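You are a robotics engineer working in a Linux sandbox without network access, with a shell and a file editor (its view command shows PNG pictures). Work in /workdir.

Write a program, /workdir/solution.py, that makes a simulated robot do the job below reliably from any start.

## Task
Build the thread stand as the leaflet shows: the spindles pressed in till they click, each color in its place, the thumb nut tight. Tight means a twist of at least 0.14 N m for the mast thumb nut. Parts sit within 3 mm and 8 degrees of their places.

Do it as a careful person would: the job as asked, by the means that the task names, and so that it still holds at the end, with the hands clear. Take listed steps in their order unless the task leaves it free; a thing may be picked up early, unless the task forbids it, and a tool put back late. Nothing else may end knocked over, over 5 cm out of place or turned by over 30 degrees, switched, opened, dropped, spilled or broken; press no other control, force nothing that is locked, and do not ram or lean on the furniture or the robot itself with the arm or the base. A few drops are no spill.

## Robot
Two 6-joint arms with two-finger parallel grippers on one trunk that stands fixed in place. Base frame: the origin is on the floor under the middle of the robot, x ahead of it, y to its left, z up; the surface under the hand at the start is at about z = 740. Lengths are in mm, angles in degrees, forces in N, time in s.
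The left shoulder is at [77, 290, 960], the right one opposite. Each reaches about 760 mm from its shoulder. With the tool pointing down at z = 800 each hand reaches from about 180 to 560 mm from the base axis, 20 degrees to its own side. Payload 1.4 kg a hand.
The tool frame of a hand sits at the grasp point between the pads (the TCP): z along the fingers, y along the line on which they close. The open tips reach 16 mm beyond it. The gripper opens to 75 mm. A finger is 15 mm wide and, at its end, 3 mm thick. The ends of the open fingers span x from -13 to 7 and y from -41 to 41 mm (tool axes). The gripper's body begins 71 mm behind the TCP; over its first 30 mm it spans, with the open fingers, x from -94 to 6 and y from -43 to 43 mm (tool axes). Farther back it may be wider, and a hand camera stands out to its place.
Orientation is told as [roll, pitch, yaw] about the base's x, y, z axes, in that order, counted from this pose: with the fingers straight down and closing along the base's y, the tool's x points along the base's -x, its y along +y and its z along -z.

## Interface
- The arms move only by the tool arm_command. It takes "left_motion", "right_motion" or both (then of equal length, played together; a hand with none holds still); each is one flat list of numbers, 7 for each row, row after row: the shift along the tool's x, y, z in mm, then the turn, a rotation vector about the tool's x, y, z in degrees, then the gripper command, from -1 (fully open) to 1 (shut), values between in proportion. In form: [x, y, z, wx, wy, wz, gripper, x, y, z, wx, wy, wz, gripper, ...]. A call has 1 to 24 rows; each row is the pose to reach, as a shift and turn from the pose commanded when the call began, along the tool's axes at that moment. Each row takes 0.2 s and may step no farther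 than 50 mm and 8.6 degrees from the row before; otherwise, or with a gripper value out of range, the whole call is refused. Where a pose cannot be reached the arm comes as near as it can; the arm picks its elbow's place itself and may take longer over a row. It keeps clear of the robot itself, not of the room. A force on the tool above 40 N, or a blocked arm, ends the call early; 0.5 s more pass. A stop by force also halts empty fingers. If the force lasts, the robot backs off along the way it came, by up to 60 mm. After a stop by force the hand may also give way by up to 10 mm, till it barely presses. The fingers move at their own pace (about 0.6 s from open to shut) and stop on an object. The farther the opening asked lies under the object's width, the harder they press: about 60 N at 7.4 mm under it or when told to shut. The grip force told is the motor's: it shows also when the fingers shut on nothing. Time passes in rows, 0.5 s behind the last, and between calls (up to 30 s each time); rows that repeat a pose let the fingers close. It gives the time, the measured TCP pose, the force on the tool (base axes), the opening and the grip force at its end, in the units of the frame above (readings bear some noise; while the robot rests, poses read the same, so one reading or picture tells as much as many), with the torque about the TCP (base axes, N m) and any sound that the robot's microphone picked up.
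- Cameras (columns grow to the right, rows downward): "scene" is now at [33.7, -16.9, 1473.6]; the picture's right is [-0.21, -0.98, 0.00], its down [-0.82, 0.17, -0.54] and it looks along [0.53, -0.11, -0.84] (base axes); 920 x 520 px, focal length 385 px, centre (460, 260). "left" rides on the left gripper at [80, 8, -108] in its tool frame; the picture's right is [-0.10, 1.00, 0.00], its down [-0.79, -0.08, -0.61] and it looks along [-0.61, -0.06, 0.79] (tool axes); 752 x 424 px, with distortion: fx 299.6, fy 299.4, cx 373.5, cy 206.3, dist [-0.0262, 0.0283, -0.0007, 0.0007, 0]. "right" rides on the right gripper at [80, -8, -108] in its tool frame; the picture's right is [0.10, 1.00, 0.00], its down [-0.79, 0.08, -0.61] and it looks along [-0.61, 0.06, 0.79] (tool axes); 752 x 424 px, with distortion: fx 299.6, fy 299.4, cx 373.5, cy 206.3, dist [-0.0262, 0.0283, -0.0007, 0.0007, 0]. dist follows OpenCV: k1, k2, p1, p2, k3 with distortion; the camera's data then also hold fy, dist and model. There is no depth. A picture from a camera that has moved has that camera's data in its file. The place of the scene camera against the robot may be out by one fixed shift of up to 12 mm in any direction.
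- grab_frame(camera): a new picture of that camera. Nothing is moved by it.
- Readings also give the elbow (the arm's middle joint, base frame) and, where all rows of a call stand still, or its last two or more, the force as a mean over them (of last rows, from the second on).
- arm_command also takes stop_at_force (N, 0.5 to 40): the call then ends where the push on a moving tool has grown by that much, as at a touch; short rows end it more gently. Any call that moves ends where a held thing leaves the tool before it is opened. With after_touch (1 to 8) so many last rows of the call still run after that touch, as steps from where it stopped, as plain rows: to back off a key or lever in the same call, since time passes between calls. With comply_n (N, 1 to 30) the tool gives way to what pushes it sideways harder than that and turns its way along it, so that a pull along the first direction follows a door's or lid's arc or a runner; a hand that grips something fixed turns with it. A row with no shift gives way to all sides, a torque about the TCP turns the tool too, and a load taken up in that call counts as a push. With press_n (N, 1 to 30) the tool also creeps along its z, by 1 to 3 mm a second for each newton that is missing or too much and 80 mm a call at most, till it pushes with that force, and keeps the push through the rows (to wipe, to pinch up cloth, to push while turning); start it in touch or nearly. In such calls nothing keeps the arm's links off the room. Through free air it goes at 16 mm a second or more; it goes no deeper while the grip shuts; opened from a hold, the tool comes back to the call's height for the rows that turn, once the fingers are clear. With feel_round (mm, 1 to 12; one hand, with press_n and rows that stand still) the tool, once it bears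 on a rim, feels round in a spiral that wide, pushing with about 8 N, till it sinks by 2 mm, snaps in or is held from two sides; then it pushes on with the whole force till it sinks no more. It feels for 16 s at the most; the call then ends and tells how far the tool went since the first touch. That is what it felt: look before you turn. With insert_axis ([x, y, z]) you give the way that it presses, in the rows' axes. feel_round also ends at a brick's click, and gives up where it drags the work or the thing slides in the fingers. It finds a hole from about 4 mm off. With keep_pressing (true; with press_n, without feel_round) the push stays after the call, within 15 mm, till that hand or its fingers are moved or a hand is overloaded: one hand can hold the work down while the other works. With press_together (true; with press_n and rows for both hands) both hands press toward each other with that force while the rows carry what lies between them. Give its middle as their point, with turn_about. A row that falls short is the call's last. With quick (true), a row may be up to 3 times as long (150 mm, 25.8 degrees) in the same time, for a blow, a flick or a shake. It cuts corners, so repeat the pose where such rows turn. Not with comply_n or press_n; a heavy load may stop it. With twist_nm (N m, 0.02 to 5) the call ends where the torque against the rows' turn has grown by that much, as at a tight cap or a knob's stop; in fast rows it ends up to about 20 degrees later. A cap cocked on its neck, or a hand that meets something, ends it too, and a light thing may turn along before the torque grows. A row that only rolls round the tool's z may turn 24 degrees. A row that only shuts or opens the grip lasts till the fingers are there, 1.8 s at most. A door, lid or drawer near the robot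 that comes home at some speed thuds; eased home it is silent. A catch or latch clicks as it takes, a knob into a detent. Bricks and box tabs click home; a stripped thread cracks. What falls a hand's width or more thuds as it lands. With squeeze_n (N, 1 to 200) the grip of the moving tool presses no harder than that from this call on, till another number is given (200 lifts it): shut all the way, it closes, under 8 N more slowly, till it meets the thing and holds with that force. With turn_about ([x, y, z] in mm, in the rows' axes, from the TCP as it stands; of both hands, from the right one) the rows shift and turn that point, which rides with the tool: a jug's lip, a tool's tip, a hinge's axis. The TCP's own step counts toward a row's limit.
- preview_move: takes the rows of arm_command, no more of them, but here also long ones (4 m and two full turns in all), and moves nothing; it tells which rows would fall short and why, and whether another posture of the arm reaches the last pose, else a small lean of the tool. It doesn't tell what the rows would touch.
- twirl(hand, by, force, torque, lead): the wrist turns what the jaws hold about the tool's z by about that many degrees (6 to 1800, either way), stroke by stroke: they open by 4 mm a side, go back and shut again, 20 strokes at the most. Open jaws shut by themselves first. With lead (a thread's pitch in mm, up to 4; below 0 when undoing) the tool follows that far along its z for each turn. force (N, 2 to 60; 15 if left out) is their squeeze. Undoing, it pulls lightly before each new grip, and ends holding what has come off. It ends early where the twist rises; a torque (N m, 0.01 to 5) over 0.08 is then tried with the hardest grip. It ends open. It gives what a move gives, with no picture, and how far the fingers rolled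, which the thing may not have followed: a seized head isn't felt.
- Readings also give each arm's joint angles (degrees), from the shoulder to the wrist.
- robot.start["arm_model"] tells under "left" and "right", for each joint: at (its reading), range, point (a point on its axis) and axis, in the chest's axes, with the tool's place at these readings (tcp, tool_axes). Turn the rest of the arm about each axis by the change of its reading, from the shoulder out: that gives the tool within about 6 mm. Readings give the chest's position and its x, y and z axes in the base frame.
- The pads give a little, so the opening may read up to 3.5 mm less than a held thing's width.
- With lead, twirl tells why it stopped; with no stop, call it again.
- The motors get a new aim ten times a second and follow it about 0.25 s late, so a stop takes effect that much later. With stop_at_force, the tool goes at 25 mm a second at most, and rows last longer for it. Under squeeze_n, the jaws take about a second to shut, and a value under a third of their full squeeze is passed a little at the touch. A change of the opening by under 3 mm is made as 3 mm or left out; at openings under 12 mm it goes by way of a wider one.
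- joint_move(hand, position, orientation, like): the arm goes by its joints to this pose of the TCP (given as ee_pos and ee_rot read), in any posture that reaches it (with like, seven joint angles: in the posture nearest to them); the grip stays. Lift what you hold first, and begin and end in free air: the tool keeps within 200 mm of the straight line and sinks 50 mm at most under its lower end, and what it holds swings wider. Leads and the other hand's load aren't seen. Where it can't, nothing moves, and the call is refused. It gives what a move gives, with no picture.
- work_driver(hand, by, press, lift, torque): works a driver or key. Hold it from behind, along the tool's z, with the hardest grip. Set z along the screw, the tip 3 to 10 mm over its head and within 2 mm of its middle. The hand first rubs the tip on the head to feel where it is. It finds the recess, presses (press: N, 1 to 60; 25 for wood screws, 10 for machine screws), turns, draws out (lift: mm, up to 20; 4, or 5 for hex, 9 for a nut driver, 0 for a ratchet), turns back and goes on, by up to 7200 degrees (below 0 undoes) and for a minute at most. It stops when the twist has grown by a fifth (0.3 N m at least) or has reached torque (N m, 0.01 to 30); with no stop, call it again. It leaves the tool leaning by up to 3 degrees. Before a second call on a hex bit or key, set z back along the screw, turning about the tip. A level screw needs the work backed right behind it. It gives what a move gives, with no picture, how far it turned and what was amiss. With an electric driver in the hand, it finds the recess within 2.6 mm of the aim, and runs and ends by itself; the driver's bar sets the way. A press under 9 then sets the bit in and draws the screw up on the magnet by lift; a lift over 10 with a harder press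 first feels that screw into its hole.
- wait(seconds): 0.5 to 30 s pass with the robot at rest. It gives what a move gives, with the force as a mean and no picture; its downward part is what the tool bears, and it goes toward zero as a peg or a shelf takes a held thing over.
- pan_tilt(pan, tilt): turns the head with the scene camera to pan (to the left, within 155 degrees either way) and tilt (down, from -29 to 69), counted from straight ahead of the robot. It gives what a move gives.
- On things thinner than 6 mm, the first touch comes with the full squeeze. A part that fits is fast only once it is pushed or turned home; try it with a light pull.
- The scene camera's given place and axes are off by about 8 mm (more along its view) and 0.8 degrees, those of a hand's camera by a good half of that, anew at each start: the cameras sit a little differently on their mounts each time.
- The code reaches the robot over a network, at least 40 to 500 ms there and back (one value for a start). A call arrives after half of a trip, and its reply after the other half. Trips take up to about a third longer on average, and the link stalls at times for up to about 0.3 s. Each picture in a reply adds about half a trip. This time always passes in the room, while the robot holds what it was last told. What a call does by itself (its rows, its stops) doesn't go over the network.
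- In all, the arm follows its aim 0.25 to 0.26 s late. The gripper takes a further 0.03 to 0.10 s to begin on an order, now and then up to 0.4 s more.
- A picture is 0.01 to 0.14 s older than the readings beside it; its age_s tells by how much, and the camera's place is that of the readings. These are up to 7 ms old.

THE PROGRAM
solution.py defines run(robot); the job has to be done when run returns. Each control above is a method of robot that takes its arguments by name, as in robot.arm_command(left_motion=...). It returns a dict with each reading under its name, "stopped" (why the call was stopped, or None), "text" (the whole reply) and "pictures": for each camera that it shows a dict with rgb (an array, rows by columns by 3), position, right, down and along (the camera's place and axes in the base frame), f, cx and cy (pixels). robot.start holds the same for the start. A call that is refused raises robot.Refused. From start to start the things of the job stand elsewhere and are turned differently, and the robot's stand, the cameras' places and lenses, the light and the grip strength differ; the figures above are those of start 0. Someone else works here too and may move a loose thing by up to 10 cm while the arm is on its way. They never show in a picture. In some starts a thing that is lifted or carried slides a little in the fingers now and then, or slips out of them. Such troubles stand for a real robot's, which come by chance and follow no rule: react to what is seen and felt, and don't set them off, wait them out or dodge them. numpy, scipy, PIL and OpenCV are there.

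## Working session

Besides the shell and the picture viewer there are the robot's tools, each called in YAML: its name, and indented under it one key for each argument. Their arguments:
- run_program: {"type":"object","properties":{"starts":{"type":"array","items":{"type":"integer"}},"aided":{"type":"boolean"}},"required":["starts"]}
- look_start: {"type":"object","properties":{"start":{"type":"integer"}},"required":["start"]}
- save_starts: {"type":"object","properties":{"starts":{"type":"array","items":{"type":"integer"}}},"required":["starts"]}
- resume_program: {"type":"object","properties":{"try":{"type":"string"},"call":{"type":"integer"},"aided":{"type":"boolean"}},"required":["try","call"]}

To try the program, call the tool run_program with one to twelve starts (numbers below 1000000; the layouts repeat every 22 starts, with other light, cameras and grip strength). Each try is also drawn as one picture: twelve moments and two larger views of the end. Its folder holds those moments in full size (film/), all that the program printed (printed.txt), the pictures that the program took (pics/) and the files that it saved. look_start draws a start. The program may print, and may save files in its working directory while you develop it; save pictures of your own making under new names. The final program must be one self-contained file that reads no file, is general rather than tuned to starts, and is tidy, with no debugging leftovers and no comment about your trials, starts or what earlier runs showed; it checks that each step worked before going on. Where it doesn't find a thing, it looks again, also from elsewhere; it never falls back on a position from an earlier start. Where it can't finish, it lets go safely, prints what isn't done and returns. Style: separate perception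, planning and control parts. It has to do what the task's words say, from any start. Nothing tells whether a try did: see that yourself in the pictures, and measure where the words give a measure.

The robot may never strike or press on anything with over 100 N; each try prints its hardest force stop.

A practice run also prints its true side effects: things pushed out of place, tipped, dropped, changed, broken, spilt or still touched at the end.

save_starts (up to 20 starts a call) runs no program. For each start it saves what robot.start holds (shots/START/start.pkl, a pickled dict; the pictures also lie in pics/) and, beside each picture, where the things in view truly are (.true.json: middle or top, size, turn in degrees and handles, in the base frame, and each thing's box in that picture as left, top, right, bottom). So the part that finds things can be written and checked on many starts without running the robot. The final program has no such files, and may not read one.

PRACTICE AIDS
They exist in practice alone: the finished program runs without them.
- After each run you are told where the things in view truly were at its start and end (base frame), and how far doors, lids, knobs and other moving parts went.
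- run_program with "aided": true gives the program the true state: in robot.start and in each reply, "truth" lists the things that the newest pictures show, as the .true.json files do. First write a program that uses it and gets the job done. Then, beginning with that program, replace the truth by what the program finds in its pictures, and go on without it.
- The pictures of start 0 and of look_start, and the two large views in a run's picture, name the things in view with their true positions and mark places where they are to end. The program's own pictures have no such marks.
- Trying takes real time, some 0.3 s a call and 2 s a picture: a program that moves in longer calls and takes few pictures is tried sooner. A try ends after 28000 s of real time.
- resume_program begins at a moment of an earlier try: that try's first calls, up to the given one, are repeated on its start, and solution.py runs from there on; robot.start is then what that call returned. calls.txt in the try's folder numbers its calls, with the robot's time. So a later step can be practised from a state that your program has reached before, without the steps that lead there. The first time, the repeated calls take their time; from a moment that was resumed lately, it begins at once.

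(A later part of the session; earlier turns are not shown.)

```bash
cd /workdir; cat src/d_fitting.py src/e_calibration.py src/f_world.py
```

```text
import copy
import cv2
import numpy as np
from scipy.linalg import block_diag
from a_geometry import *

# ======================================================================== perception: pictures and shape fitting


class View:
    """A picture, the pose of its camera and how that may be off, and what is known to stand in front of the things."""

    def __init__(self, picture):
        self.rgb = picture["rgb"].astype(np.float32)
        self.light = cv2.GaussianBlur(self.rgb ** 2 / 160, (0, 0), 0.7)
        self.focal = np.array([picture["f"], picture.get("fy", picture["f"])])
        self.centre = np.array([picture["cx"], picture["cy"]]) - 0.5
        self.distortion = picture.get("dist", np.zeros(5))
        axes = np.c_[picture["right"], picture["down"], picture["along"]]
        self.camera = pose(turn(turn_of(axes)), picture["position"])
        self.blocked = np.zeros(self.rgb.shape[:2], np.uint8)
        self.occluders, self.freedoms, self.ignored, self._edge_maps = [], [], [], []

    def at(self, camera):
        view = copy.copy(self)
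        view.camera = camera
        return view

    @property
    def eye(self):
        return self.camera[:3, 3]

    def _distorted(self, xy):
        k1, k2, p1, p2, k3 = self.distortion
        x, y = xy[..., 0], xy[..., 1]
        r2 = np.minimum(x * x + y * y, 4)
        gain = 1 + r2 * (k1 + r2 * (k2 + r2 * k3))
        return np.stack([x * gain + 2 * p1 * x * y + p2 * (r2 + 2 * x * x),
                         y * gain + 2 * p2 * x * y + p1 * (r2 + 2 * y * y)], -1)

    def local(self, points):
        return (np.asarray(points, float) - self.eye) @ self.camera[:3, :3]

    def project(self, points):
        p = self.local(points)
        return self.centre + self.focal * self._distorted((p[..., :2] / np.maximum(p[..., 2:], 1)).clip(-20, 20))

    def ray(self, pixels):
        seen = (np.asarray(pixels, float) - self.centre) / self.focal
        xy = seen
        for _ in range(6):
            xy = xy + seen - self._distorted(xy)
        return unit(np.concatenate([xy, np.ones_like(xy[..., :1])], -1)) @ self.camera[:3, :3].T

    def on_level(self, pixels, z):
        ray = self.ray(pixels)
        return self.eye + ray * ((z - self.eye[2]) / np.minimum(ray[..., 2:], -1e-3))

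    def scale(self, point):
        """Pixels per mm at this point."""
        return self.focal[0] / max(self.local(point)[2], 20)

    def silhouette(self, shape, T, grow=0):
        mask = np.zeros_like(self.blocked)
        for corners in shape.corners:
            points = apply(T, corners)
            if (self.local(points)[:, 2] > 10).all():
                cv2.fillConvexPoly(mask, cv2.convexHull(np.rint(self.project(points)).astype(np.int32)), 1)
        return cv2.dilate(mask, np.ones((2 * grow + 1,) * 2, np.uint8))

    def is_free(self, pixels):
        height, width = self.blocked.shape
        u, v = np.rint(pixels).astype(int).T
        inside = (u > 2) & (v > 2) & (u < width - 3) & (v < height - 3)
        return inside & (self.blocked[v.clip(0, height - 1), u.clip(0, width - 1)] == 0)

    def colours(self, pixels):
        pixels = np.asarray(pixels, np.float32)
        grid = pixels.reshape(len(pixels), -1, 2)
        values = cv2.remap(self.light, grid, None, cv2.INTER_LINEAR, borderMode=cv2.BORDER_REPLICATE)
        return values.reshape(*pixels.shape[:-1], 3)

    def edge_maps(self):
        """For eight directions, how clear an edge runs across that direction near each pixel (0 to 1)."""
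        if not self._edge_maps:
            image = np.log(cv2.GaussianBlur(self.rgb, (0, 0), 1.0) + 40)
            du, dv = (cv2.Sobel(image, cv2.CV_32F, i, 1 - i, scale=1 / 8) for i in (1, 0))
            uu, uv, vv = (du * du).sum(2), (du * dv).sum(2), (dv * dv).sum(2)
            for angle in np.arange(8) * np.pi / 8:
                c, s = np.float32(np.cos(angle)), np.float32(np.sin(angle))
                across = c * c * uu + 2 * c * s * uv + s * s * vv
                clear = np.maximum(4 * across - 3 * (uu + vv), 0) / (uu + vv + 0.05 ** 2)
                self._edge_maps.append(cv2.GaussianBlur(clear, (0, 0), 1.0))
        return self._edge_maps


def visible_edges(view, shape, T, others=(), gap=3.0):
    """Edge points of the shape at T that show in the view: their places, pixels and pixel normals."""
    eye = apply(inverse(T), view.eye)
    points, directions = shape.edges(eye, gap / view.scale(T[:3, 3]))
    world = apply(T, points)
    pixels = view.project(world)
    keep = view.is_free(pixels) & (view.local(world)[:, 2] > 20)
    keep[keep] = ~shape.hides(eye, points[keep])
    for other, where in [*others, *view.occluders]:
        to_other = inverse(where)
        keep[keep] = ~other.hides(apply(to_other, view.eye), apply(to_other, world[keep]), margin=0.3)
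    cells = np.floor(pixels[keep] * 2 / gap) @ (1, 4096)  # edges that are seen end on would crowd into a few pixels
    keep = np.flatnonzero(keep)[np.unique(cells, return_index=True)[1]]
    along = unit(view.project(world[keep] + 0.1 * directions[keep] @ T[:3, :3].T) - pixels[keep])
    return world[keep], pixels[keep], along[:, ::-1] * (-1, 1)


def edge_candidates(view, pixels, normals, reach, count=4):
    """The clearest edges along each normal: their offsets in pixels and their clearness (0 to 1)."""
    offsets = np.arange(-reach - 1, reach + 1.1, 0.5)
    line = pixels[:, None] + offsets[None, :, None] * normals[:, None]
    aside = normals[:, None, ::-1] * (-1.2, 1.2)
    left, middle, right = (view.colours(line + k * aside) for k in (-1, 0, 1))
    profile = (left + middle + right) / 3
    slope = np.linalg.norm(profile[:, 2:] - profile[:, :-2], axis=2)
    sideways = np.linalg.norm(right - left, axis=2)[:, 1:-1] / 2.4
    contrast = np.maximum(slope - sideways, 0) / (profile[:, 1:-1].mean(2) + 15)
    before, here, after = slope[:, :-2], slope[:, 1:-1], slope[:, 2:]
    clear = (contrast ** 2 / (contrast ** 2 + 0.09 ** 2))[:, 1:-1] * ((here > before) & (here >= after))
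    exact = offsets[2:-2] + 0.25 * ((after - before) / np.maximum(2 * here - before - after, 1e-6)).clip(-1, 1)
    best = np.argsort(-clear, axis=1)[:, :count]
    return np.take_along_axis(exact, best, 1), np.take_along_axis(clear, best, 1)


def pixel_rates(view, points, normals, pivot):
    """How far the points move along their normals, in pixels, for each part of a twist about the pivot."""
    p = view.local(points)
    n = normals * view.focal / p[:, 2:]
    rate = np.c_[n, -(n * p[:, :2]).sum(1) / p[:, 2]] @ view.camera[:3, :3].T
    return np.c_[rate, np.radians(np.cross(points - pivot, rate))]


def best_shift(view, pixels, normals, reach):
    """The shift of the picture points that lays them best on edges, and the mean clearness there."""
    shifts = steps(reach, 1 + reach // 24).astype(int)
    bins = np.rint(np.arctan2(normals[:, 1], normals[:, 0]) * 8 / np.pi).astype(int) % 8
    height, width = view.blocked.shape
    u, v = np.rint(pixels).astype(int).T
    u, v = (u[:, None, None] + shifts).clip(0, width - 1), (v[:, None, None] + shifts[:, None]).clip(0, height - 1)
    score = sum((edges[v[bins == i], u[bins == i]] * (view.blocked[v[bins == i], u[bins == i]] == 0)).sum(0)
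                for i, edges in enumerate(view.edge_maps())) / len(pixels)
    row, column = np.unravel_index(score.argmax(), score.shape)
    return shifts[[column, row]], float(score.max())


def scatter(shift, angle, axes=np.eye(3)):
    """The covariance of a twist with these spreads (numbers, or triples along the axes)."""
    return block_diag(*(axes * np.square(spread) @ axes.T for spread in (shift, angle)))


class Freedom:
    """A way in which things may be off: by a twist about the pivot with this covariance."""

    def __init__(self, pivot, covariance):
        variances, directions = np.linalg.eigh(covariance)
        self.pivot, self.covariance, self.basis = pivot, covariance, directions * np.sqrt(variances.clip(0))


class Body:
    """A shape at a pose from which it may be off by its freedoms."""

    def __init__(self, shape, T, *freedoms):
        self.shape, self.T, self.freedoms = shape, T, freedoms


def displaced(T, freedoms, twists):
    for freedom in freedoms:
        T = moved(T, twists.get(freedom, np.zeros(6)), freedom.pivot)
    return T


class Outline:
    """The edges of a body that show in a view, and how fast they move with each of the freedoms."""

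    SWELL = 0.45  # by how many pixels light and shade make things look stouter or slimmer

    def __init__(self, view, body, twists, freedoms, others, gap):
        self.view, self.body = view, body
        self.seen = view.at(displaced(view.camera, view.freedoms, twists))
        T = displaced(body.T, body.freedoms, twists)
        points, self.pixels, self.normals = visible_edges(self.seen, body.shape, T, others, gap)
        self.rates = np.zeros((len(points), 6 * len(freedoms)))
        for i, freedom in enumerate(freedoms):
            sign = (freedom in body.freedoms) - (freedom in view.freedoms)
            if sign:
                pivot = freedom.pivot + twists.get(freedom, np.zeros(6))[:3]
                self.rates[:, 6 * i:6 * i + 6] = sign * pixel_rates(self.seen, points, self.normals, pivot) @ freedom.basis

    @property
    def swell(self):
        outward = ((self.pixels - self.pixels.mean(0)) * self.normals).sum(1)
        return self.SWELL * np.tanh(outward / 2)


def outlines(views, bodies, twists, freedoms, others, gap):
    placed = [(body.shape, displaced(body.T, body.freedoms, twists)) for body in bodies]
    every = [Outline(view, body, twists, freedoms, [*others, *placed[:i], *placed[i + 1:]], gap)
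             for view in views for i, body in enumerate(bodies) if body not in view.ignored]
    return [outline for outline in every if len(outline.pixels)]


def search(view, bodies, twists, freedom, reach, others=(), gap=3.0):
    """Slides the bodies' edges over the picture by one freedom. Gives the best match's score and twists."""
    seen = outlines([view], bodies, twists, [freedom], others, gap)
    if sum(len(outline.pixels) for outline in seen) < 8:
        return 0.0, twists
    pixels, normals, rates = (np.concatenate([getattr(outline, name) for outline in seen])
                              for name in ("pixels", "normals", "rates"))
    shift, score = best_shift(view, pixels, normals, int(reach))
    values = np.linalg.solve(rates.T @ rates + np.eye(6), rates.T @ normals @ shift)
    return score, {**twists, freedom: twists.get(freedom, 0) + freedom.basis @ values}


def best_of(scored, count):
    return [entry[1:] if len(entry) > 2 else entry[1] for entry in sorted(scored, key=lambda entry: -entry[0])[:count]]


class Fit:
    """The twists of the views' and the bodies' freedoms at which the bodies' edges lie on those in the pictures."""

    def __init__(self, views, bodies, twists, others=(), blurs=(4, 2, 1, 0.6), gap=3.0, only=None):
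        self.freedoms = only or list(dict.fromkeys(freedom for each in (*views, *bodies) for freedom in each.freedoms))
        basis = block_diag(*(freedom.basis for freedom in self.freedoms))
        self.values = np.linalg.pinv(basis, 1e-6) @ np.concatenate([twists.get(each, np.zeros(6)) for each in self.freedoms])
        self.twists, self.information = twists, np.eye(len(basis))
        for blur in blurs:
            self.outlines = outlines(views, bodies, self.twists, self.freedoms, others, gap)
            if self.outlines:
                self._improve(blur)
                self.twists = {**twists, **dict(zip(self.freedoms, (basis @ self.values).reshape(-1, 6)))}

    def _improve(self, blur):
        candidates = [edge_candidates(each.view, each.pixels, each.normals, int(2.5 * blur + 1.5)) for each in self.outlines]
        offsets, clear = map(np.concatenate, zip(*candidates))
        rates = np.c_[np.concatenate([outline.rates for outline in self.outlines]),
                      block_diag(*(outline.swell[:, None] for outline in self.outlines))]
        counts = np.array([len(outline.pixels) for outline in self.outlines])
        weights = np.repeat(1 / (1 + counts / 50), counts) / blur ** 2
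        values = np.r_[self.values, np.zeros(len(counts))]
        change = 0 * values
        for _ in range(5):
            miss = offsets - (rates @ change)[:, None]
            likely = clear * np.exp(-0.5 * (miss / blur) ** 2)
            share = likely / (likely.sum(1, keepdims=True) + 0.15)
            weighted = rates.T * share.sum(1) * weights
            self.information = weighted @ rates + np.eye(len(values))
            wanted = (share * offsets).sum(1) / (share.sum(1) + 1e-9)
            change = np.linalg.solve(self.information, weighted @ wanted - values)
        self.values = (values + change)[:len(self.values)]
        found = (clear * np.exp(-0.5 * (miss / 0.8) ** 2)).max(1)
        for outline, matches in zip(self.outlines, np.split(found, counts.cumsum())):
            outline.matches = matches

    def pose(self, body):
        return displaced(body.T, body.freedoms, self.twists)

    def covariance(self, freedom):
        block = slice(6 * self.freedoms.index(freedom), 6 * self.freedoms.index(freedom) + 6)
        return freedom.basis @ np.linalg.inv(self.information)[block, block] @ freedom.basis.T

    def matches(self, body=None, view=None):
        """For each edge point that should show, how well it does (0 to 1)."""
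        return np.concatenate([[], *(outline.matches for outline in self.outlines
                                     if body in (None, outline.body) and view in (None, outline.view))])

    def support(self, body=None, view=None):
        """The share of the edges that show where they should; a few points alone count for little."""
        matches = self.matches(body, view)
        return matches.sum() / (len(matches) + 8)

    @property
    def merit(self):
        return self.support() - 0.003 * self.values @ self.values
import numpy as np
from a_geometry import *
from b_kinematics import *
from c_things import *
from d_fitting import *

# ======================================================================== perception: where a hand truly is


class Calibration:
    """Turns an arm's readings into its true pose in the world's frame.

    A Kalman filter over the arm's errors. Its last six states hold what is left over near the latest posture.
    """

    LOCAL_SPAN = 30.0

    def __init__(self, chain, robot_base, q):
        self.chain, self.robot_base = chain, robot_base
        self.posture, self.anchor, self.play = q, q, np.zeros(6)
        count = self.features(q).shape[-1]
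        self.mean, self.covariance = np.zeros(count), np.eye(count)

    def follow(self, q):
        """Keeps track of the side of its backlash that each joint lies on."""
        self.play = np.clip(self.play + (q - self.posture) / 0.2, -1, 1)
        self.posture = q

    def features(self, q):
        """For each error of the arm, the twist that one standard deviation of it gives the tool."""
        T, points, axes = self.chain.forward(q)
        p = place_of(T)[..., None, :]
        same = np.broadcast_to(np.eye(3), axes_of(T).shape)

        def shifts(directions):
            return np.concatenate([directions, 0 * directions], -1)

        def turns(about, through):
            return np.concatenate([np.radians(np.cross(about, p - through)), about], -1)

        joints = turns(axes, points)
        waves = [size * joints * wave(np.radians(rate * q))[..., None]
                 for rate, size in ((2, 0.6), (4, 0.2)) for wave in (np.sin, np.cos)]
        stretch = [3.0 * shifts(same) * (p - (450, 0, 880))[..., i, None] / 100 for i in range(3)]
        rows = [2.5 * joints, 15.0 * shifts(same), turns(same, points[..., :1, :]), *waves, *stretch,
                2.0 * shifts(np.swapaxes(axes_of(T), -1, -2)), 0.07 * joints * self.play[:, None],
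                0.9 * shifts(same), 0.15 * turns(same, p)]
        rows = np.concatenate(rows, -2).reshape(*q.shape[:-1], -1, 2, 3) @ axes_of(self.robot_base).T
        return np.swapaxes(rows.reshape(*q.shape[:-1], -1, 6), -1, -2)

    def _kept(self, q):
        """For each state, how much of it still holds at this posture."""
        kept = np.ones((*q.shape[:-1], len(self.mean)))
        kept[..., -6:] = np.exp(-norm(q - self.anchor) / self.LOCAL_SPAN)[..., None]
        return kept

    def error(self, q):
        return (self.features(q) @ (self.mean * self._kept(q))[..., None])[..., 0]

    def true_pose(self, reading):
        return nudged(self.robot_base @ reading, self.error(self.chain.nearest(reading)))

    def reading_for(self, T, rounds=3):
        """The reading at which the tool truly is at T."""
        to_robot = inverse(self.robot_base)
        reading = to_robot @ nudged(T, -self.error(self.posture))
        for _ in range(rounds):
            reading = to_robot @ nudged(T, -self.error(self.chain.nearest(reading)))
        return reading

    def spread(self):
        """Moves the filter on to the present posture, and gives the covariance of the tool's twist there."""
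        kept = self._kept(self.posture) * np.r_[np.ones(len(self.mean) - 6), np.full(6, 0.97)]
        self.mean = self.mean * kept
        self.covariance = self.covariance * np.outer(kept, kept) + np.diag(1 - kept ** 2)
        self.anchor = self.posture
        features = self.features(self.posture)
        return features @ self.covariance @ features.T

    def loosen(self):
        """Allows for a far greater error near the present posture."""
        self.covariance[-6:, -6:] += 9 * np.eye(6)

    def learn(self, twist, covariance):
        """Takes in a twist of the tool that was fitted with spread() as its prior, and the covariance left."""
        features = self.features(self.posture)
        prior = features @ self.covariance @ features.T
        gain = self.covariance @ features.T @ np.linalg.inv(prior)
        self.mean = self.mean + gain @ twist
        self.covariance = self.covariance - gain @ (prior - covariance) @ gain.T


def find_camera_mount(view, side, opening):
    """Where the camera sits on the gripper, from the fingers in its picture; None if they don't show well."""
    view.camera = camera_mount(side)
    freedom = Freedom(np.zeros(3), scatter(5, 0.4))
    fingers = Body(finger_outline(opening), np.eye(4), freedom)
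    starts = [search(view, [fingers], {freedom: np.r_[axis_of(view.camera) * depth, 0, 0, 0]}, freedom, 30)
              for depth in steps(15, 3)]
    fit = Fit([view], [fingers], best_of(starts, 1)[0])
    return inverse(fit.pose(fingers)) @ view.camera if fit.support() > 0.55 else None


def anchor(view, bodies, others):
    """Fits the view's camera, which may be far off, to the bodies."""
    freedom, sight = view.freedoms[0], axis_of(view.camera)
    shift, angle = np.sqrt(np.diag(freedom.covariance).reshape(2, 3).mean(1))
    starts, blurs = [{}], (4, 3, 2, 1)
    if shift > 2 or angle > 0.5:
        twists = [np.r_[sight * depth + np.radians(roll) * np.cross(sight, freedom.pivot - view.eye), sight * roll]
                  for depth, roll in zip(*grid(steps(2 * shift, 8), steps(2 * angle, 2.5)))]
        reach = min(5 * shift + 12 * angle, 70)
        starts += best_of([search(view, bodies, {freedom: twist}, freedom, reach, others, 7) for twist in twists], 3)
        blurs = (6, *blurs)
    return max((Fit([view], bodies, start, others, blurs, 4.0) for start in starts), key=lambda fit: fit.merit)
import numpy as np
from a_geometry import *
from c_things import *
from d_fitting import *

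# ======================================================================== what is known of the room


class Mishap(Exception):
    """Something didn't go as planned."""


class Part:
    """One part of the kit. T is its pose, None while it is lost; doubt says within how many mm that is known.

    A part lies level if its height and tilt follow from its support. It has a place once it sits on the stand.
    Grips that have failed on it are shunned. backdrop is the head's latest picture with the part where it was known to be.
    """

    def __init__(self, kind, T=None, doubt=12.0, colour=None):
        self.kind, self.shape, self.T, self.doubt, self.colour = kind, kind.shape, T, doubt, colour
        self.name = f"{colour} {kind.name}" if colour else kind.name
        self.level, self.place, self.shunned = True, None, []
        self.backdrop, self.lost_at, self.dead_ends = None, np.zeros(3), []

    def lose(self):
        self.T, self.lost_at = None, self.whereabouts

    def suspect(self, T):
        """Takes the part to lie roughly at T."""
        self.T, self.level, self.doubt = T, True, 12.0

    @property
    def whereabouts(self):
        return self.lost_at if self.T is None else self.middle

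    @property
    def middle(self):
        return apply(self.T, self.shape.middle)


class Place:
    """Where a part belongs: at an offset from the part that carries it, or from the base."""

    def __init__(self, offset, host=None):
        self.offset, self.host = offset, host


class World:
    def __init__(self):
        self.base, self.base_covariance = np.eye(4), scatter((0.3, 0.3, 0), (0, 0, 0.1))
        self.parts, self.seated, self.arms, self.clutter, self.fixtures = [], [], [], [], []
        self.head = None

    def base_was_touched(self):
        self.base_covariance = self.base_covariance + scatter((1.5, 1.5, 0), (0, 0, 0.7))

    def move_base(self, T):
        for part in self.seated:
            part.T = T @ inverse(self.base) @ part.T
        self.base, self.base_covariance = T, scatter((3, 3, 0), (0, 0, 1.5))

    def level_at(self, point):
        """The height of what a loose part would come to rest on from here."""
        for bar in (part for part in self.seated if part.kind is BAR):
            x, y, z = apply(inverse(bar.T), point)
            if abs(x) < 20 and abs(y) < 90 and z > 0:
                return bar.T[2, 3] + BAR_THICKNESS
        x, y, _ = apply(inverse(self.base), point)
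        on_base = abs(x) < 56 and abs(y) < 110
        return self.base[2, 3] + (18.0 if x < 18 else 9.7) if on_base else support_level(point)

    def seat(self, part, place):
        part.T, part.place, part.doubt = self.pose_of(place), place, 1.0
        self.seated.append(part)

    def unseat(self, part):
        part.place, part.doubt = None, 12.0
        self.seated.remove(part)

    def pose_of(self, place):
        return (place.host.T if place.host else self.base) @ place.offset

    def placed(self, *without):
        return [part for part in self.parts if part.T is not None and part not in without]

    def holder_of(self, part):
        return next((arm for arm in self.arms if arm.held is part), None)

    def occluders(self, *without):
        return [(part.shape, part.T) for part in self.placed(*without)]

    def grippers(self, *without):
        return [(gripper_shape(round(arm.opening)), arm.tool) for arm in self.arms if arm not in without]

    def supports(self):
        return [(TABLE_TOP, np.eye(4)), (BOARD, np.eye(4)), (BEARERS, np.eye(4))]

    def obstacles(self, *without):
        """Shapes, their poses, and how much extra room to leave them."""
        return ([(BASE, self.base, 0.0)] + [(*thing, 0.0) for thing in self.clutter + self.fixtures]
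                + [(part.shape, part.T, part.doubt) for part in self.placed(*without)]
                + [(*body, 12.0) for arm in self.arms if arm not in without for body in arm.bodies])
```

```bash
cd /workdir; cat src/j_sight.py src/n_job.py
```

```text
import numpy as np
from a_geometry import *
from c_things import *
from d_fitting import *
from e_calibration import *
from f_world import *
from i_survey import *
from tracing import trace

# ======================================================================== perception: the parts in the hands' cameras

FOUND = 0.33  # the least share of a part's edges that must show where they should
BLURS = (4, 2, 1.2, 0.8)


def likeliest(view, starts, reach, others, count):
    """The bodies and their twists that match the picture best when slid by up to reach mm."""
    scored = []
    for body, twists in starts:
        freedom = body.freedoms[0]
        score, twists = search(view, [body], twists, freedom, reach * view.scale(freedom.pivot), others)
        scored.append((score, body, twists))
    return best_of(scored, count)


class Sighting:
    """Pictures from the arms' cameras, placed by the board, the base and what sits on it. Parts can be fitted in."""

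    def __init__(self, world, *arms):
        self.world, self.views, self.hands, self.twists = world, [], {}, {}
        self.base = Body(BASE, world.base, Freedom(place_of(world.base), world.base_covariance))
        self.parts = {}
        for part in world.seated:
            self.parts[part] = self.seated_body(part, part.place, part.kind.slack)
        self.landmarks = [Body(BOARD, np.eye(4)), self.base, *self.parts.values()]
        for arm in arms:
            self.add(arm)

    def seated_body(self, part, place, slack):
        host = self.parts[place.host] if place.host else self.base
        T = host.T @ place.offset
        return Body(part.shape, T, Freedom(place_of(T), scatter(*slack)), *host.freedoms)

    @property
    def bodies(self):
        return list(dict.fromkeys([*self.landmarks, *self.parts.values()]))

    def add(self, arm):
        """Takes a picture with the arm's camera, and places it by the landmarks that show in it."""
        view = arm.view()
        view.occluders = self.world.grippers(arm)
        fit = self._anchor(arm, view)
        if fit.support() < 0.4 and len(fit.matches()) > 150:
            arm.calibration.loosen()
            fit = self._anchor(arm, view)
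        holds = fit.support() > 0.3 and len(fit.matches()) > 50
        view.ignored = [body for body in self.landmarks if not holds or fit.support(body) < 0.25]
        if holds:
            self.twists = {**self.twists, **fit.twists}
        self.views.append(view)
        trace("anchor", self, arm, view, fit)

    def _anchor(self, arm, view):
        self.hands[arm] = Freedom(place_of(arm.tool), arm.calibration.spread())
        view.freedoms = [self.hands[arm]]
        return anchor(view, self.landmarks, self.world.occluders(*self.world.seated))

    def _others(self, part):
        landmarks = [(body.shape, displaced(body.T, body.freedoms, self.twists)) for body in self.landmarks]
        return self.world.occluders(part, *self.parts) + landmarks

    def find(self, part, guesses, reach, trials=2):
        """Fits the part in, if a view shows it within reach mm of one of the guesses (a body and its twist)."""
        others = self._others(part)
        starts = [(body, {**self.twists, body.freedoms[0]: twist}) for body, twist in guesses]
        for view in self.views:
            body, fit = max(((body, Fit([view], [body], twists, others, BLURS, 2.0, only=body.freedoms[:1]))
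                             for body, twists in [starts[0], *likeliest(view, starts, reach, others, trials)]),
                            key=lambda pair: pair[1].merit)
            trace("find", self, part, body, fit)
            if fit.support() > FOUND:
                self.parts[part], self.twists = body, fit.twists
                return True
        return False

    def fit(self, twists):
        return Fit(self.views, self.bodies, twists, self.world.occluders(*self.parts), (*BLURS, 0.6), 2.5)

    def conclude(self):
        """Fits everything together, and updates the world and the arms' calibration by it."""
        world, fit = self.world, self.fit(self.twists)
        world.base, world.base_covariance = fit.pose(self.base), fit.covariance(self.base.freedoms[0])
        for part, body in self.parts.items():
            part.T = fit.pose(body)
        for arm, freedom in self.hands.items():
            if arm.held in self.parts:
                arm.in_hand = inverse(nudged(arm.tool, fit.twists.get(freedom, np.zeros(6)))) @ arm.held.T
            arm.calibration.learn(fit.twists.get(freedom, np.zeros(6)), fit.covariance(freedom))
            arm.update()
        trace("conclude", self, fit)
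        return fit


class HeldSighting(Sighting):
    """Pictures of the part in an arm's hand: from that hand's camera, and then from the other's.

    sights are the lines of sight along which both the part and the stand show.
    """

    def __init__(self, world, arm):
        super().__init__(world, arm)
        self.arm, self.part, self.sights = arm, arm.held, []
        pivot, axes, wobble = place_of(arm.tool), axes_of(arm.tool), self.part.kind.wobble
        body = self._body(arm.tool @ arm.as_gripped, (1.5, 0.6, 1.5), (wobble, 5, wobble))
        known, closing = twist_about(pivot, self.part.T, body.T), axes[:, 1]
        self.turns = [np.r_[0, 0, 0, closing * angle] for angle in sorted(steps(16, 4), key=abs)]
        self.has_moved = not self.find(self.part, [(body, known + each) for each in self.turns], 8)
        if self.has_moved:
            down = unit(closing * closing[2] - Z)
            poses = [pivoted(shifted(self.part.T, drop * down), turn_about(closing, angle), pivot)
                     for drop in (0, 10, 20) for angle in sorted(steps(48, 6), key=abs)]
            if not self.find(self.part, [(self._body(T, (4, 1, 4), (2 * wobble, 5, 2 * wobble)), np.zeros(6)) for T in poses], 10, 5):
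                raise Mishap(f"the {self.part.name} doesn't show in the hand")
        self.body = self.parts[self.part]

    def _body(self, T, shift, angle):
        tool = self.arm.tool
        return Body(self.part.shape, T, Freedom(place_of(tool), scatter(shift, angle, axes_of(tool))), self.hands[self.arm])

    def conclude(self):
        """Also notes if a part that could be stood up and taken anew has slid far in the fingers."""
        arm, fit = self.arm, super().conclude()
        arm.has_slid |= self.part.kind.stands and norm(place_of(inverse(arm.in_hand) - inverse(arm.as_gripped))) > 10
        if self.has_moved:
            arm.as_gripped = arm.in_hand
        return fit

    def add_side_view(self, helper):
        self.add(helper)
        view, fit, slide = self.views[-1], self.fit(self.twists), self.body.freedoms[0]
        if not self.sights or fit.support(self.body, view) < 0.4:
            reach, others = 9 * view.scale(self.part.middle), self._others(self.part)
            scored = [search(view, [self.body], {**self.twists, slide: self.twists[slide] + each}, self.hands[self.arm], reach, others)
                      for each in self.turns]
            fit = max([fit, *map(self.fit, best_of(scored, 2))], key=lambda fit: fit.merit)
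        self.twists = fit.twists
        self.sights = [place_of(self.part.T) - view.eye for view in self.views if fit.support(self.body, view) > 0.25
                       and len(fit.matches(view=view)) > len(fit.matches(self.body, view)) + 60]

    @property
    def doubt(self):
        """Within about how many mm the part's place over the stand is known."""
        information = np.eye(3) / 3 ** 2
        for sight in self.sights:
            information += (np.eye(3) - np.outer(unit(sight), unit(sight))) * (600 / norm(sight)) ** 2
        return np.sqrt(np.linalg.eigvalsh(np.linalg.inv(information)[:2, :2]).max())


def lying_body(shape, T, level, doubt, turn_doubt):
    spreads = ((doubt, doubt, 0.4), (0.2, 0.2, turn_doubt)) if level else ((doubt, doubt, 2.0), turn_doubt + 2)
    return Body(shape, T, Freedom(apply(T, shape.middle), scatter(*spreads)))


def attitudes(world, part):
    """The poses in which a part that was spotted may lie, in groups; each after whether it is level."""
    kind, middle = part.kind, part.middle
    ground = (*middle[:2], world.level_at(middle))
    low = (*middle[:2], min(world.level_at(middle + 0.7 * part.shape.radius * out) for out in heading(np.arange(8) * 45)))
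    groups = [(part.level, [part.T])]
    if min(kind.rests):
        flat = min(kind.rests)
        for turns in bearing(axis_of(part.T)) + steps(12, 3) + [[0], [180]]:
            groups.append((True, [kind.resting(ground, flat, azimuth) for azimuth in turns]))
            groups += [(False, [kind.resting(low, flat + slope, azimuth) for azimuth in turns]) for slope in (-25, -10, 10, 25)]
    elif not kind.round:
        for turns in bearing(part.T[:3, 0]) + steps(12, 4) + [[0], [180]]:
            groups += [(True, [kind.resting(ground, tilt, azimuth) for azimuth in turns]) for tilt in (0, 180)]
            groups += [(False, [kind.resting(ground, tilt, azimuth) for azimuth in turns]) for tilt in (-12, 12)]
    else:
        groups += [(True, [kind.resting(ground, tilt, 0)]) for tilt in ((0,) if kind is BOBBIN else (0, 180))]
        for half in (0, 180):
            groups.append((True, [kind.resting(ground, max(kind.rests), azimuth) for azimuth in range(half, half + 180, 8)]))
            for tilt in range(16, 90 if kind is BOBBIN else 130, 16):
                turns = np.arange(half, half + 180, 16 / np.sin(np.radians(tilt)))
                groups.append((False, [kind.resting(low, tilt, azimuth) for azimuth in turns]))
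    return groups


class Candidate:
    """A way in which a spotted part may lie, fitted to all the pictures of it."""

    def __init__(self, world, part, views, body, twists, is_level):
        others = world.occluders(part) + [(BASE, world.base)]
        fit = Fit(views, [body], twists, others, BLURS, 2.0)
        self.body, self.twists, self.is_level, self.T = body, fit.twists, is_level, fit.pose(body)
        self.middle, self.supports = apply(self.T, part.shape.middle), [fit.support(view=view) for view in views]
        solids = [(BASE, world.base), *world.clutter, *((other.shape, other.T) for other in world.placed(part) if other.doubt <= 2)]
        has_room = min(shape.distance(apply(inverse(T), self.middle)) for shape, T in solids) > 2
        is_plausible = has_room and any(colour_match(view.at(displaced(view.camera, view.freedoms, fit.twists)), part, self.T, others) > 0.4
                                        for view in views)
        weight = (1.15 if is_level else 1) * np.exp(-(norm(self.middle - part.middle) / (35 + part.shape.radius / 2)) ** 2)
        self.evidence = is_plausible * weight * max((fit.matches() - 0.2).sum() - 0.3 * fit.values @ fit.values, 0)


class Recognition:
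    """Finds out how a part that was only spotted lies, by pictures from more and more sides."""

    def __init__(self, world, part):
        self.world, self.part, self.views, self.candidates = world, part, [], []

    def add(self, view):
        world, part = self.world, self.part
        others = world.occluders(part) + [(BASE, world.base)]
        starts = [(candidate.body, candidate.twists, candidate.is_level) for candidate in self.candidates[:8]]
        for is_level, poses in attitudes(world, part):
            spreads = scatter((12, 12, 0.6), (0.3, 0.3, 5)) if is_level else scatter((12, 12, 4), 8)
            guesses = [(Body(part.shape, T, Freedom(apply(T, part.shape.middle), spreads)), {}) for T in poses]
            (body, twists), = likeliest(view, guesses, 10 + part.shape.radius / 2, others, 1)
            starts.append((body, Fit([view], [body], twists, others, BLURS, 2.0, only=body.freedoms).twists, is_level))
        self.views.append(view)
        self.candidates = sorted((Candidate(world, part, self.views, *start) for start in starts), key=lambda each: -each.evidence)
        trace("recognise", self)

    @property
    def best(self):
        return self.candidates[0]

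    @property
    def lead(self):
        """By what share the best candidate is ahead of those that truly differ from it."""
        best, widest = self.best, 160 if self.part.kind is BOBBIN else 181
        rivals = [each.evidence for each in self.candidates
                  if 20 < angle_between(axis_of(each.T), axis_of(best.T)) < widest or norm(each.middle - best.middle) > 8]
        return (best.evidence - max(rivals, default=0)) / max(best.evidence, 1)

    @property
    def is_sure(self):
        best = self.best
        if len(self.views) == 1:
            return best.is_level and best.supports[0] > 0.48 and self.lead > 0.2
        is_slender = self.part.shape.radius > 40  # any long edge in the room matches much of such a part
        return sorted(best.supports)[-2] > (0.48 if is_slender else 0.38) and self.lead > (0.08 if len(self.views) == 2 else 0)

    @property
    def is_hopeless(self):
        return not self.best.evidence or max(self.best.supports) < 0.2 + 0.1 * len(self.views)


def placed_view(world, arm):
    """A new picture from the arm's camera, at its true pose as far as that can be told."""
    sighting = Sighting(world, arm)
    sighting.conclude()
    view = sighting.views[0].at(arm.tool @ arm.mount)
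    view.freedoms = [Freedom(place_of(arm.tool), arm.calibration.spread())]
    return view


def see_lying(world, arm, part):
    """Corrects the pose of a loose part by a new picture. Tells whether it is still there."""
    sighting = Sighting(world, arm)
    found = sighting.find(part, [(lying_body(part.shape, part.T, part.level, part.doubt + 1, 2), np.zeros(6))], part.doubt + 8)
    sighting.conclude()
    if found:
        part.doubt = 2.0
    return found


def see_held(world, arm):
    """Corrects how the part lies in the arm's hand."""
    HeldSighting(world, arm).conclude()


def sits_in_place(world, arms, part, place):
    """Whether the part shows in its place about as well as anywhere above it. Where it shows, its pose is corrected."""
    sighting = Sighting(world, *arms)
    loose, home = (sighting.seated_body(part, place, slack) for slack in (((2, 2, 8), 3), ((0.7, 0.7, 0.7), 2)))
    guesses = [(loose, np.r_[0, 0, height, 0, 0, 0]) for height in np.arange(0, part.kind.entry + 1, 4)]
    if not sighting.find(part, guesses, 3):
        return False
    fit = sighting.conclude()
    part.level, part.doubt = False, 2.0
    others = world.occluders(part) + [(BASE, world.base)]
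    at_home = Fit(sighting.views, [home], fit.twists, others, BLURS[1:], 2.5, only=home.freedoms[:1])
    miss = difference(part.T, world.pose_of(place))
    trace("note", "seated", part.name, miss, fit.support(loose), at_home.support(), difference(at_home.pose(home), world.pose_of(place)))
    return norm(miss[:2]) < 3 and norm(miss[3:5]) < 7 and (abs(miss[2]) < 2 or at_home.support() > fit.support(loose) - 0.06)


def seen_in_place(world, arm):
    """The seated parts that show in their places in a new picture."""
    sighting = Sighting(world, arm)
    fit = sighting.conclude()
    trace("note", "shown", [(part.name, round(fit.support(body), 2)) for part, body in sighting.parts.items()])
    return [part for part, body in sighting.parts.items() if fit.support(body) > 0.25]


def see_stand(world, arm, part=None):
    """Updates the arm's calibration and the stand's pose. Tells whether the seated part, or the base, shows."""
    sighting = Sighting(world, arm)
    return sighting.conclude().support(sighting.parts[part] if part else sighting.base) > FOUND
import numpy as np
from m_fitting_in import *
from tracing import trace

# ======================================================================== the job

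ATTEMPTS = 9


class Job:
    """Builds the stand in the leaflet's order, and keeps a list of what is still to do."""

    def __init__(self, robot):
        self.link, self.world = Link(robot), World()
        self.world.arms = [Arm(self.link, "left"), Arm(self.link, "right")]
        self.to_do = ["bobbin", "mast", "spindles", "cone holders", "cones", "guide bar", "thumb nut"]
        self.awkward = []

    def run(self):
        world = self.world
        colours = self.get_ready()
        self.fit(BOBBIN, [Place(BOBBIN_SEAT)])
        mast, = self.fit(MAST, [Place(MAST_SEAT)])
        spindles = self.fit(SPINDLE, [Place(seat) for seat in SPINDLE_SEATS])
        holders = self.fit(HOLDER, [Place(at(0, 0, COLLAR), spindle) for spindle in spindles])
        self.fit(CONE, [Place(at(0, 0, FLANGE), holder) for holder in holders], colours)
        bar, = self.fit(BAR, [Place(at(0, 0, MAST_SHOULDER), mast)])
        nut, = (part for part in world.parts if part.kind is NUT)
        self.persist(self.fasten, nut, Place(at(0, 0, BAR_THICKNESS + THREAD_START), bar))
        self.to_do = [f"check of the {part.name}" for part in self.persist(unseen_parts, world)]
        if self.to_do:
            raise Mishap("not all parts show in their places")

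    def get_ready(self):
        """Finds everything. Gives the cones' colours from left to right."""
        world = self.world
        for arm in world.arms:
            arm.jump(parking_reading(arm))
        colours = survey_room(self.link, world)
        loose = [*(Part(CONE, colour=colour) for colour in colours), Part(NUT), *(Part(HOLDER) for _ in range(3)), Part(BOBBIN)]
        world.parts = [Part(MAST, MAST_ON_BEARERS, 1.0), Part(BAR, BAR_ON_BEARERS, 1.0),
                       *(Part(SPINDLE, seat, 1.0) for seat in RACK_SEATS), *loose]
        view = clear_view(world)
        find_stand(world, view)
        spot_parts(world, view)
        for arm in world.arms:
            self.persist(calibrate, world, arm)
        for part in sorted(world.placed(), key=lambda part: -part.middle[1]):
            if part.doubt > 2 and not self.persist(locate, world, part):
                part.lose()
        for part in loose:
            self.persist(make_sure_of, world, part)
        stand = [(shape, world.base @ T) for shape, T in FINISHED_STAND]
        self.awkward = [part for part in loose if part.kind is not BOBBIN and not stays_handy(world, part, stand)]
        trace("step", self, "ready")
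        return colours

    def persist(self, action, *arguments):
        """Does the action, putting things right and trying again where it goes wrong."""
        for attempt in range(ATTEMPTS):
            try:
                if attempt:
                    self.recover(attempt)
                return action(*arguments)
            except Mishap as mishap:
                trace("mishap", self, mishap)
                last = mishap
        raise last

    def recover(self, attempt):
        """Draws the hands back and looks for the stand; a held part is put down if it has slid, else every other time."""
        world = self.world
        for arm in world.arms:
            withdraw(world, arm)
        find_stand(world, clear_view(world))
        for arm in world.arms:
            if arm.held and (attempt % 2 == 0 or arm.has_slid):
                put_aside(world, arm, is_urgent=attempt > 2)

    def fit(self, kind, places, colours=None):
        """Puts a part of the kind at each of the places. Gives the parts."""
        parts = []
        for place, colour in zip(places, colours or [None] * len(places)):
            candidates = [part for part in self.world.parts if part.kind is kind and part.colour == colour and not part.place]
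            part = min(candidates, key=lambda part: (part not in self.awkward, part.T is None, -part.whereabouts[1]))
            self.awkward = [other for other in self.awkward if other is not part and not self.persist(self.move_aside, other)]
            self.persist(self.install, part, place)
            parts.append(part)
            trace("step", self, part.name)
        self.to_do.pop(0)
        return parts

    def move_aside(self, part):
        """Moves a part to a free spot if a hand can get at it. Tells whether it could."""
        world = self.world
        if world.holder_of(part):
            put_aside(world, world.holder_of(part))
            return True
        take_stock(world)
        make_sure_of(world, part)
        transfer = plan_staging(world, part)
        trace("plan", part, transfer)
        if transfer:
            take(world, part, transfer)
            set_down(world, transfer.arm, transfer.goal)
        return transfer is not None

    def fetch(self, part, place):
        """Gets the part into a hand that can bring it to its place, by way of free spots if need be."""
        world = self.world
        for _ in range(5):
            make_sure_of(world, part)
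            goal, rise = world.pose_of(place), part.kind.entry + HOVER
            transfer = plan_transfer(world, part, goal, rise + 10)
            trace("plan", part, transfer)
            if transfer is None:
                self.make_room(part)
                continue
            is_threaded = norm(place_of(part.T - goal)[:2]) < 5
            take(world, part, transfer, rise - height_over(goal, part.T) if is_threaded else LIFT)
            if transfer.final:
                return
            set_down(world, transfer.arm, transfer.goal)
        raise Mishap(f"no hand can bring the {part.name} to its place")

    def make_room(self, part):
        neighbours = [other for other in self.world.placed(part) if other.kind.round and not other.place
                      and other.kind is not SPINDLE and norm(other.middle - part.middle) < 120]
        if not any(self.move_aside(other) for other in sorted(neighbours, key=lambda other: norm(other.middle - part.middle))):
            part.dead_ends.append(part.middle)
            part.lose()
            raise Mishap(f"no hand can get at the {part.name}")

    def install(self, part, place):
        world = self.world
        if not world.holder_of(part):
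            view = take_stock(world, part)
            if is_found_in_place(world, part, place):
                return world.seat(part, place)
            if part.T is not None and part.level and seems_moved(view, part):
                part.doubt = 12.0
            self.fetch(part, place)
        arm = world.holder_of(part)
        put_in(world, arm, place)
        if not sits_in_place(world, [arm, other_arm(world, arm)], part, place):
            raise Mishap(f"the {part.name} doesn't sit in its place")
        world.seat(part, place)

    def fasten(self, nut, place):
        """Sets the nut on its thread, runs it down, and tightens it on the bar once that stands square."""
        world, bar = self.world, place.host
        if not nut.place:
            self.install(nut, place)
            trace("step", self, "nut on")
        screwing = Screwing(world, nut)
        screwing.approach()
        screwing.run_down(1.0)
        if abs(bar_skew(world, bar) - 1) > 1.5:
            screwing.leave()
            centre_bar(world, bar, 1.5)
            screwing.approach()
        trace("step", self, "run down")
        screwing.tighten()
        screwing.leave()

    def finish(self):
        """Puts down what is still held, and takes the hands away."""
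        for arm in self.world.arms:
            try:
                withdraw(self.world, arm)
                if arm.held:
                    put_aside(self.world, arm)
                park(self.world, arm)
            except Mishap as mishap:
                print(f"The {arm.name} hand couldn't be cleared: {mishap}.")


def run(robot):
    job = Job(robot)
    try:
        job.run()
        print("The thread stand is built.")
    except Mishap as mishap:
        print(f"Stopped: {mishap}. Not done: {', '.join(job.to_do)}.")
    finally:
        job.finish()
```

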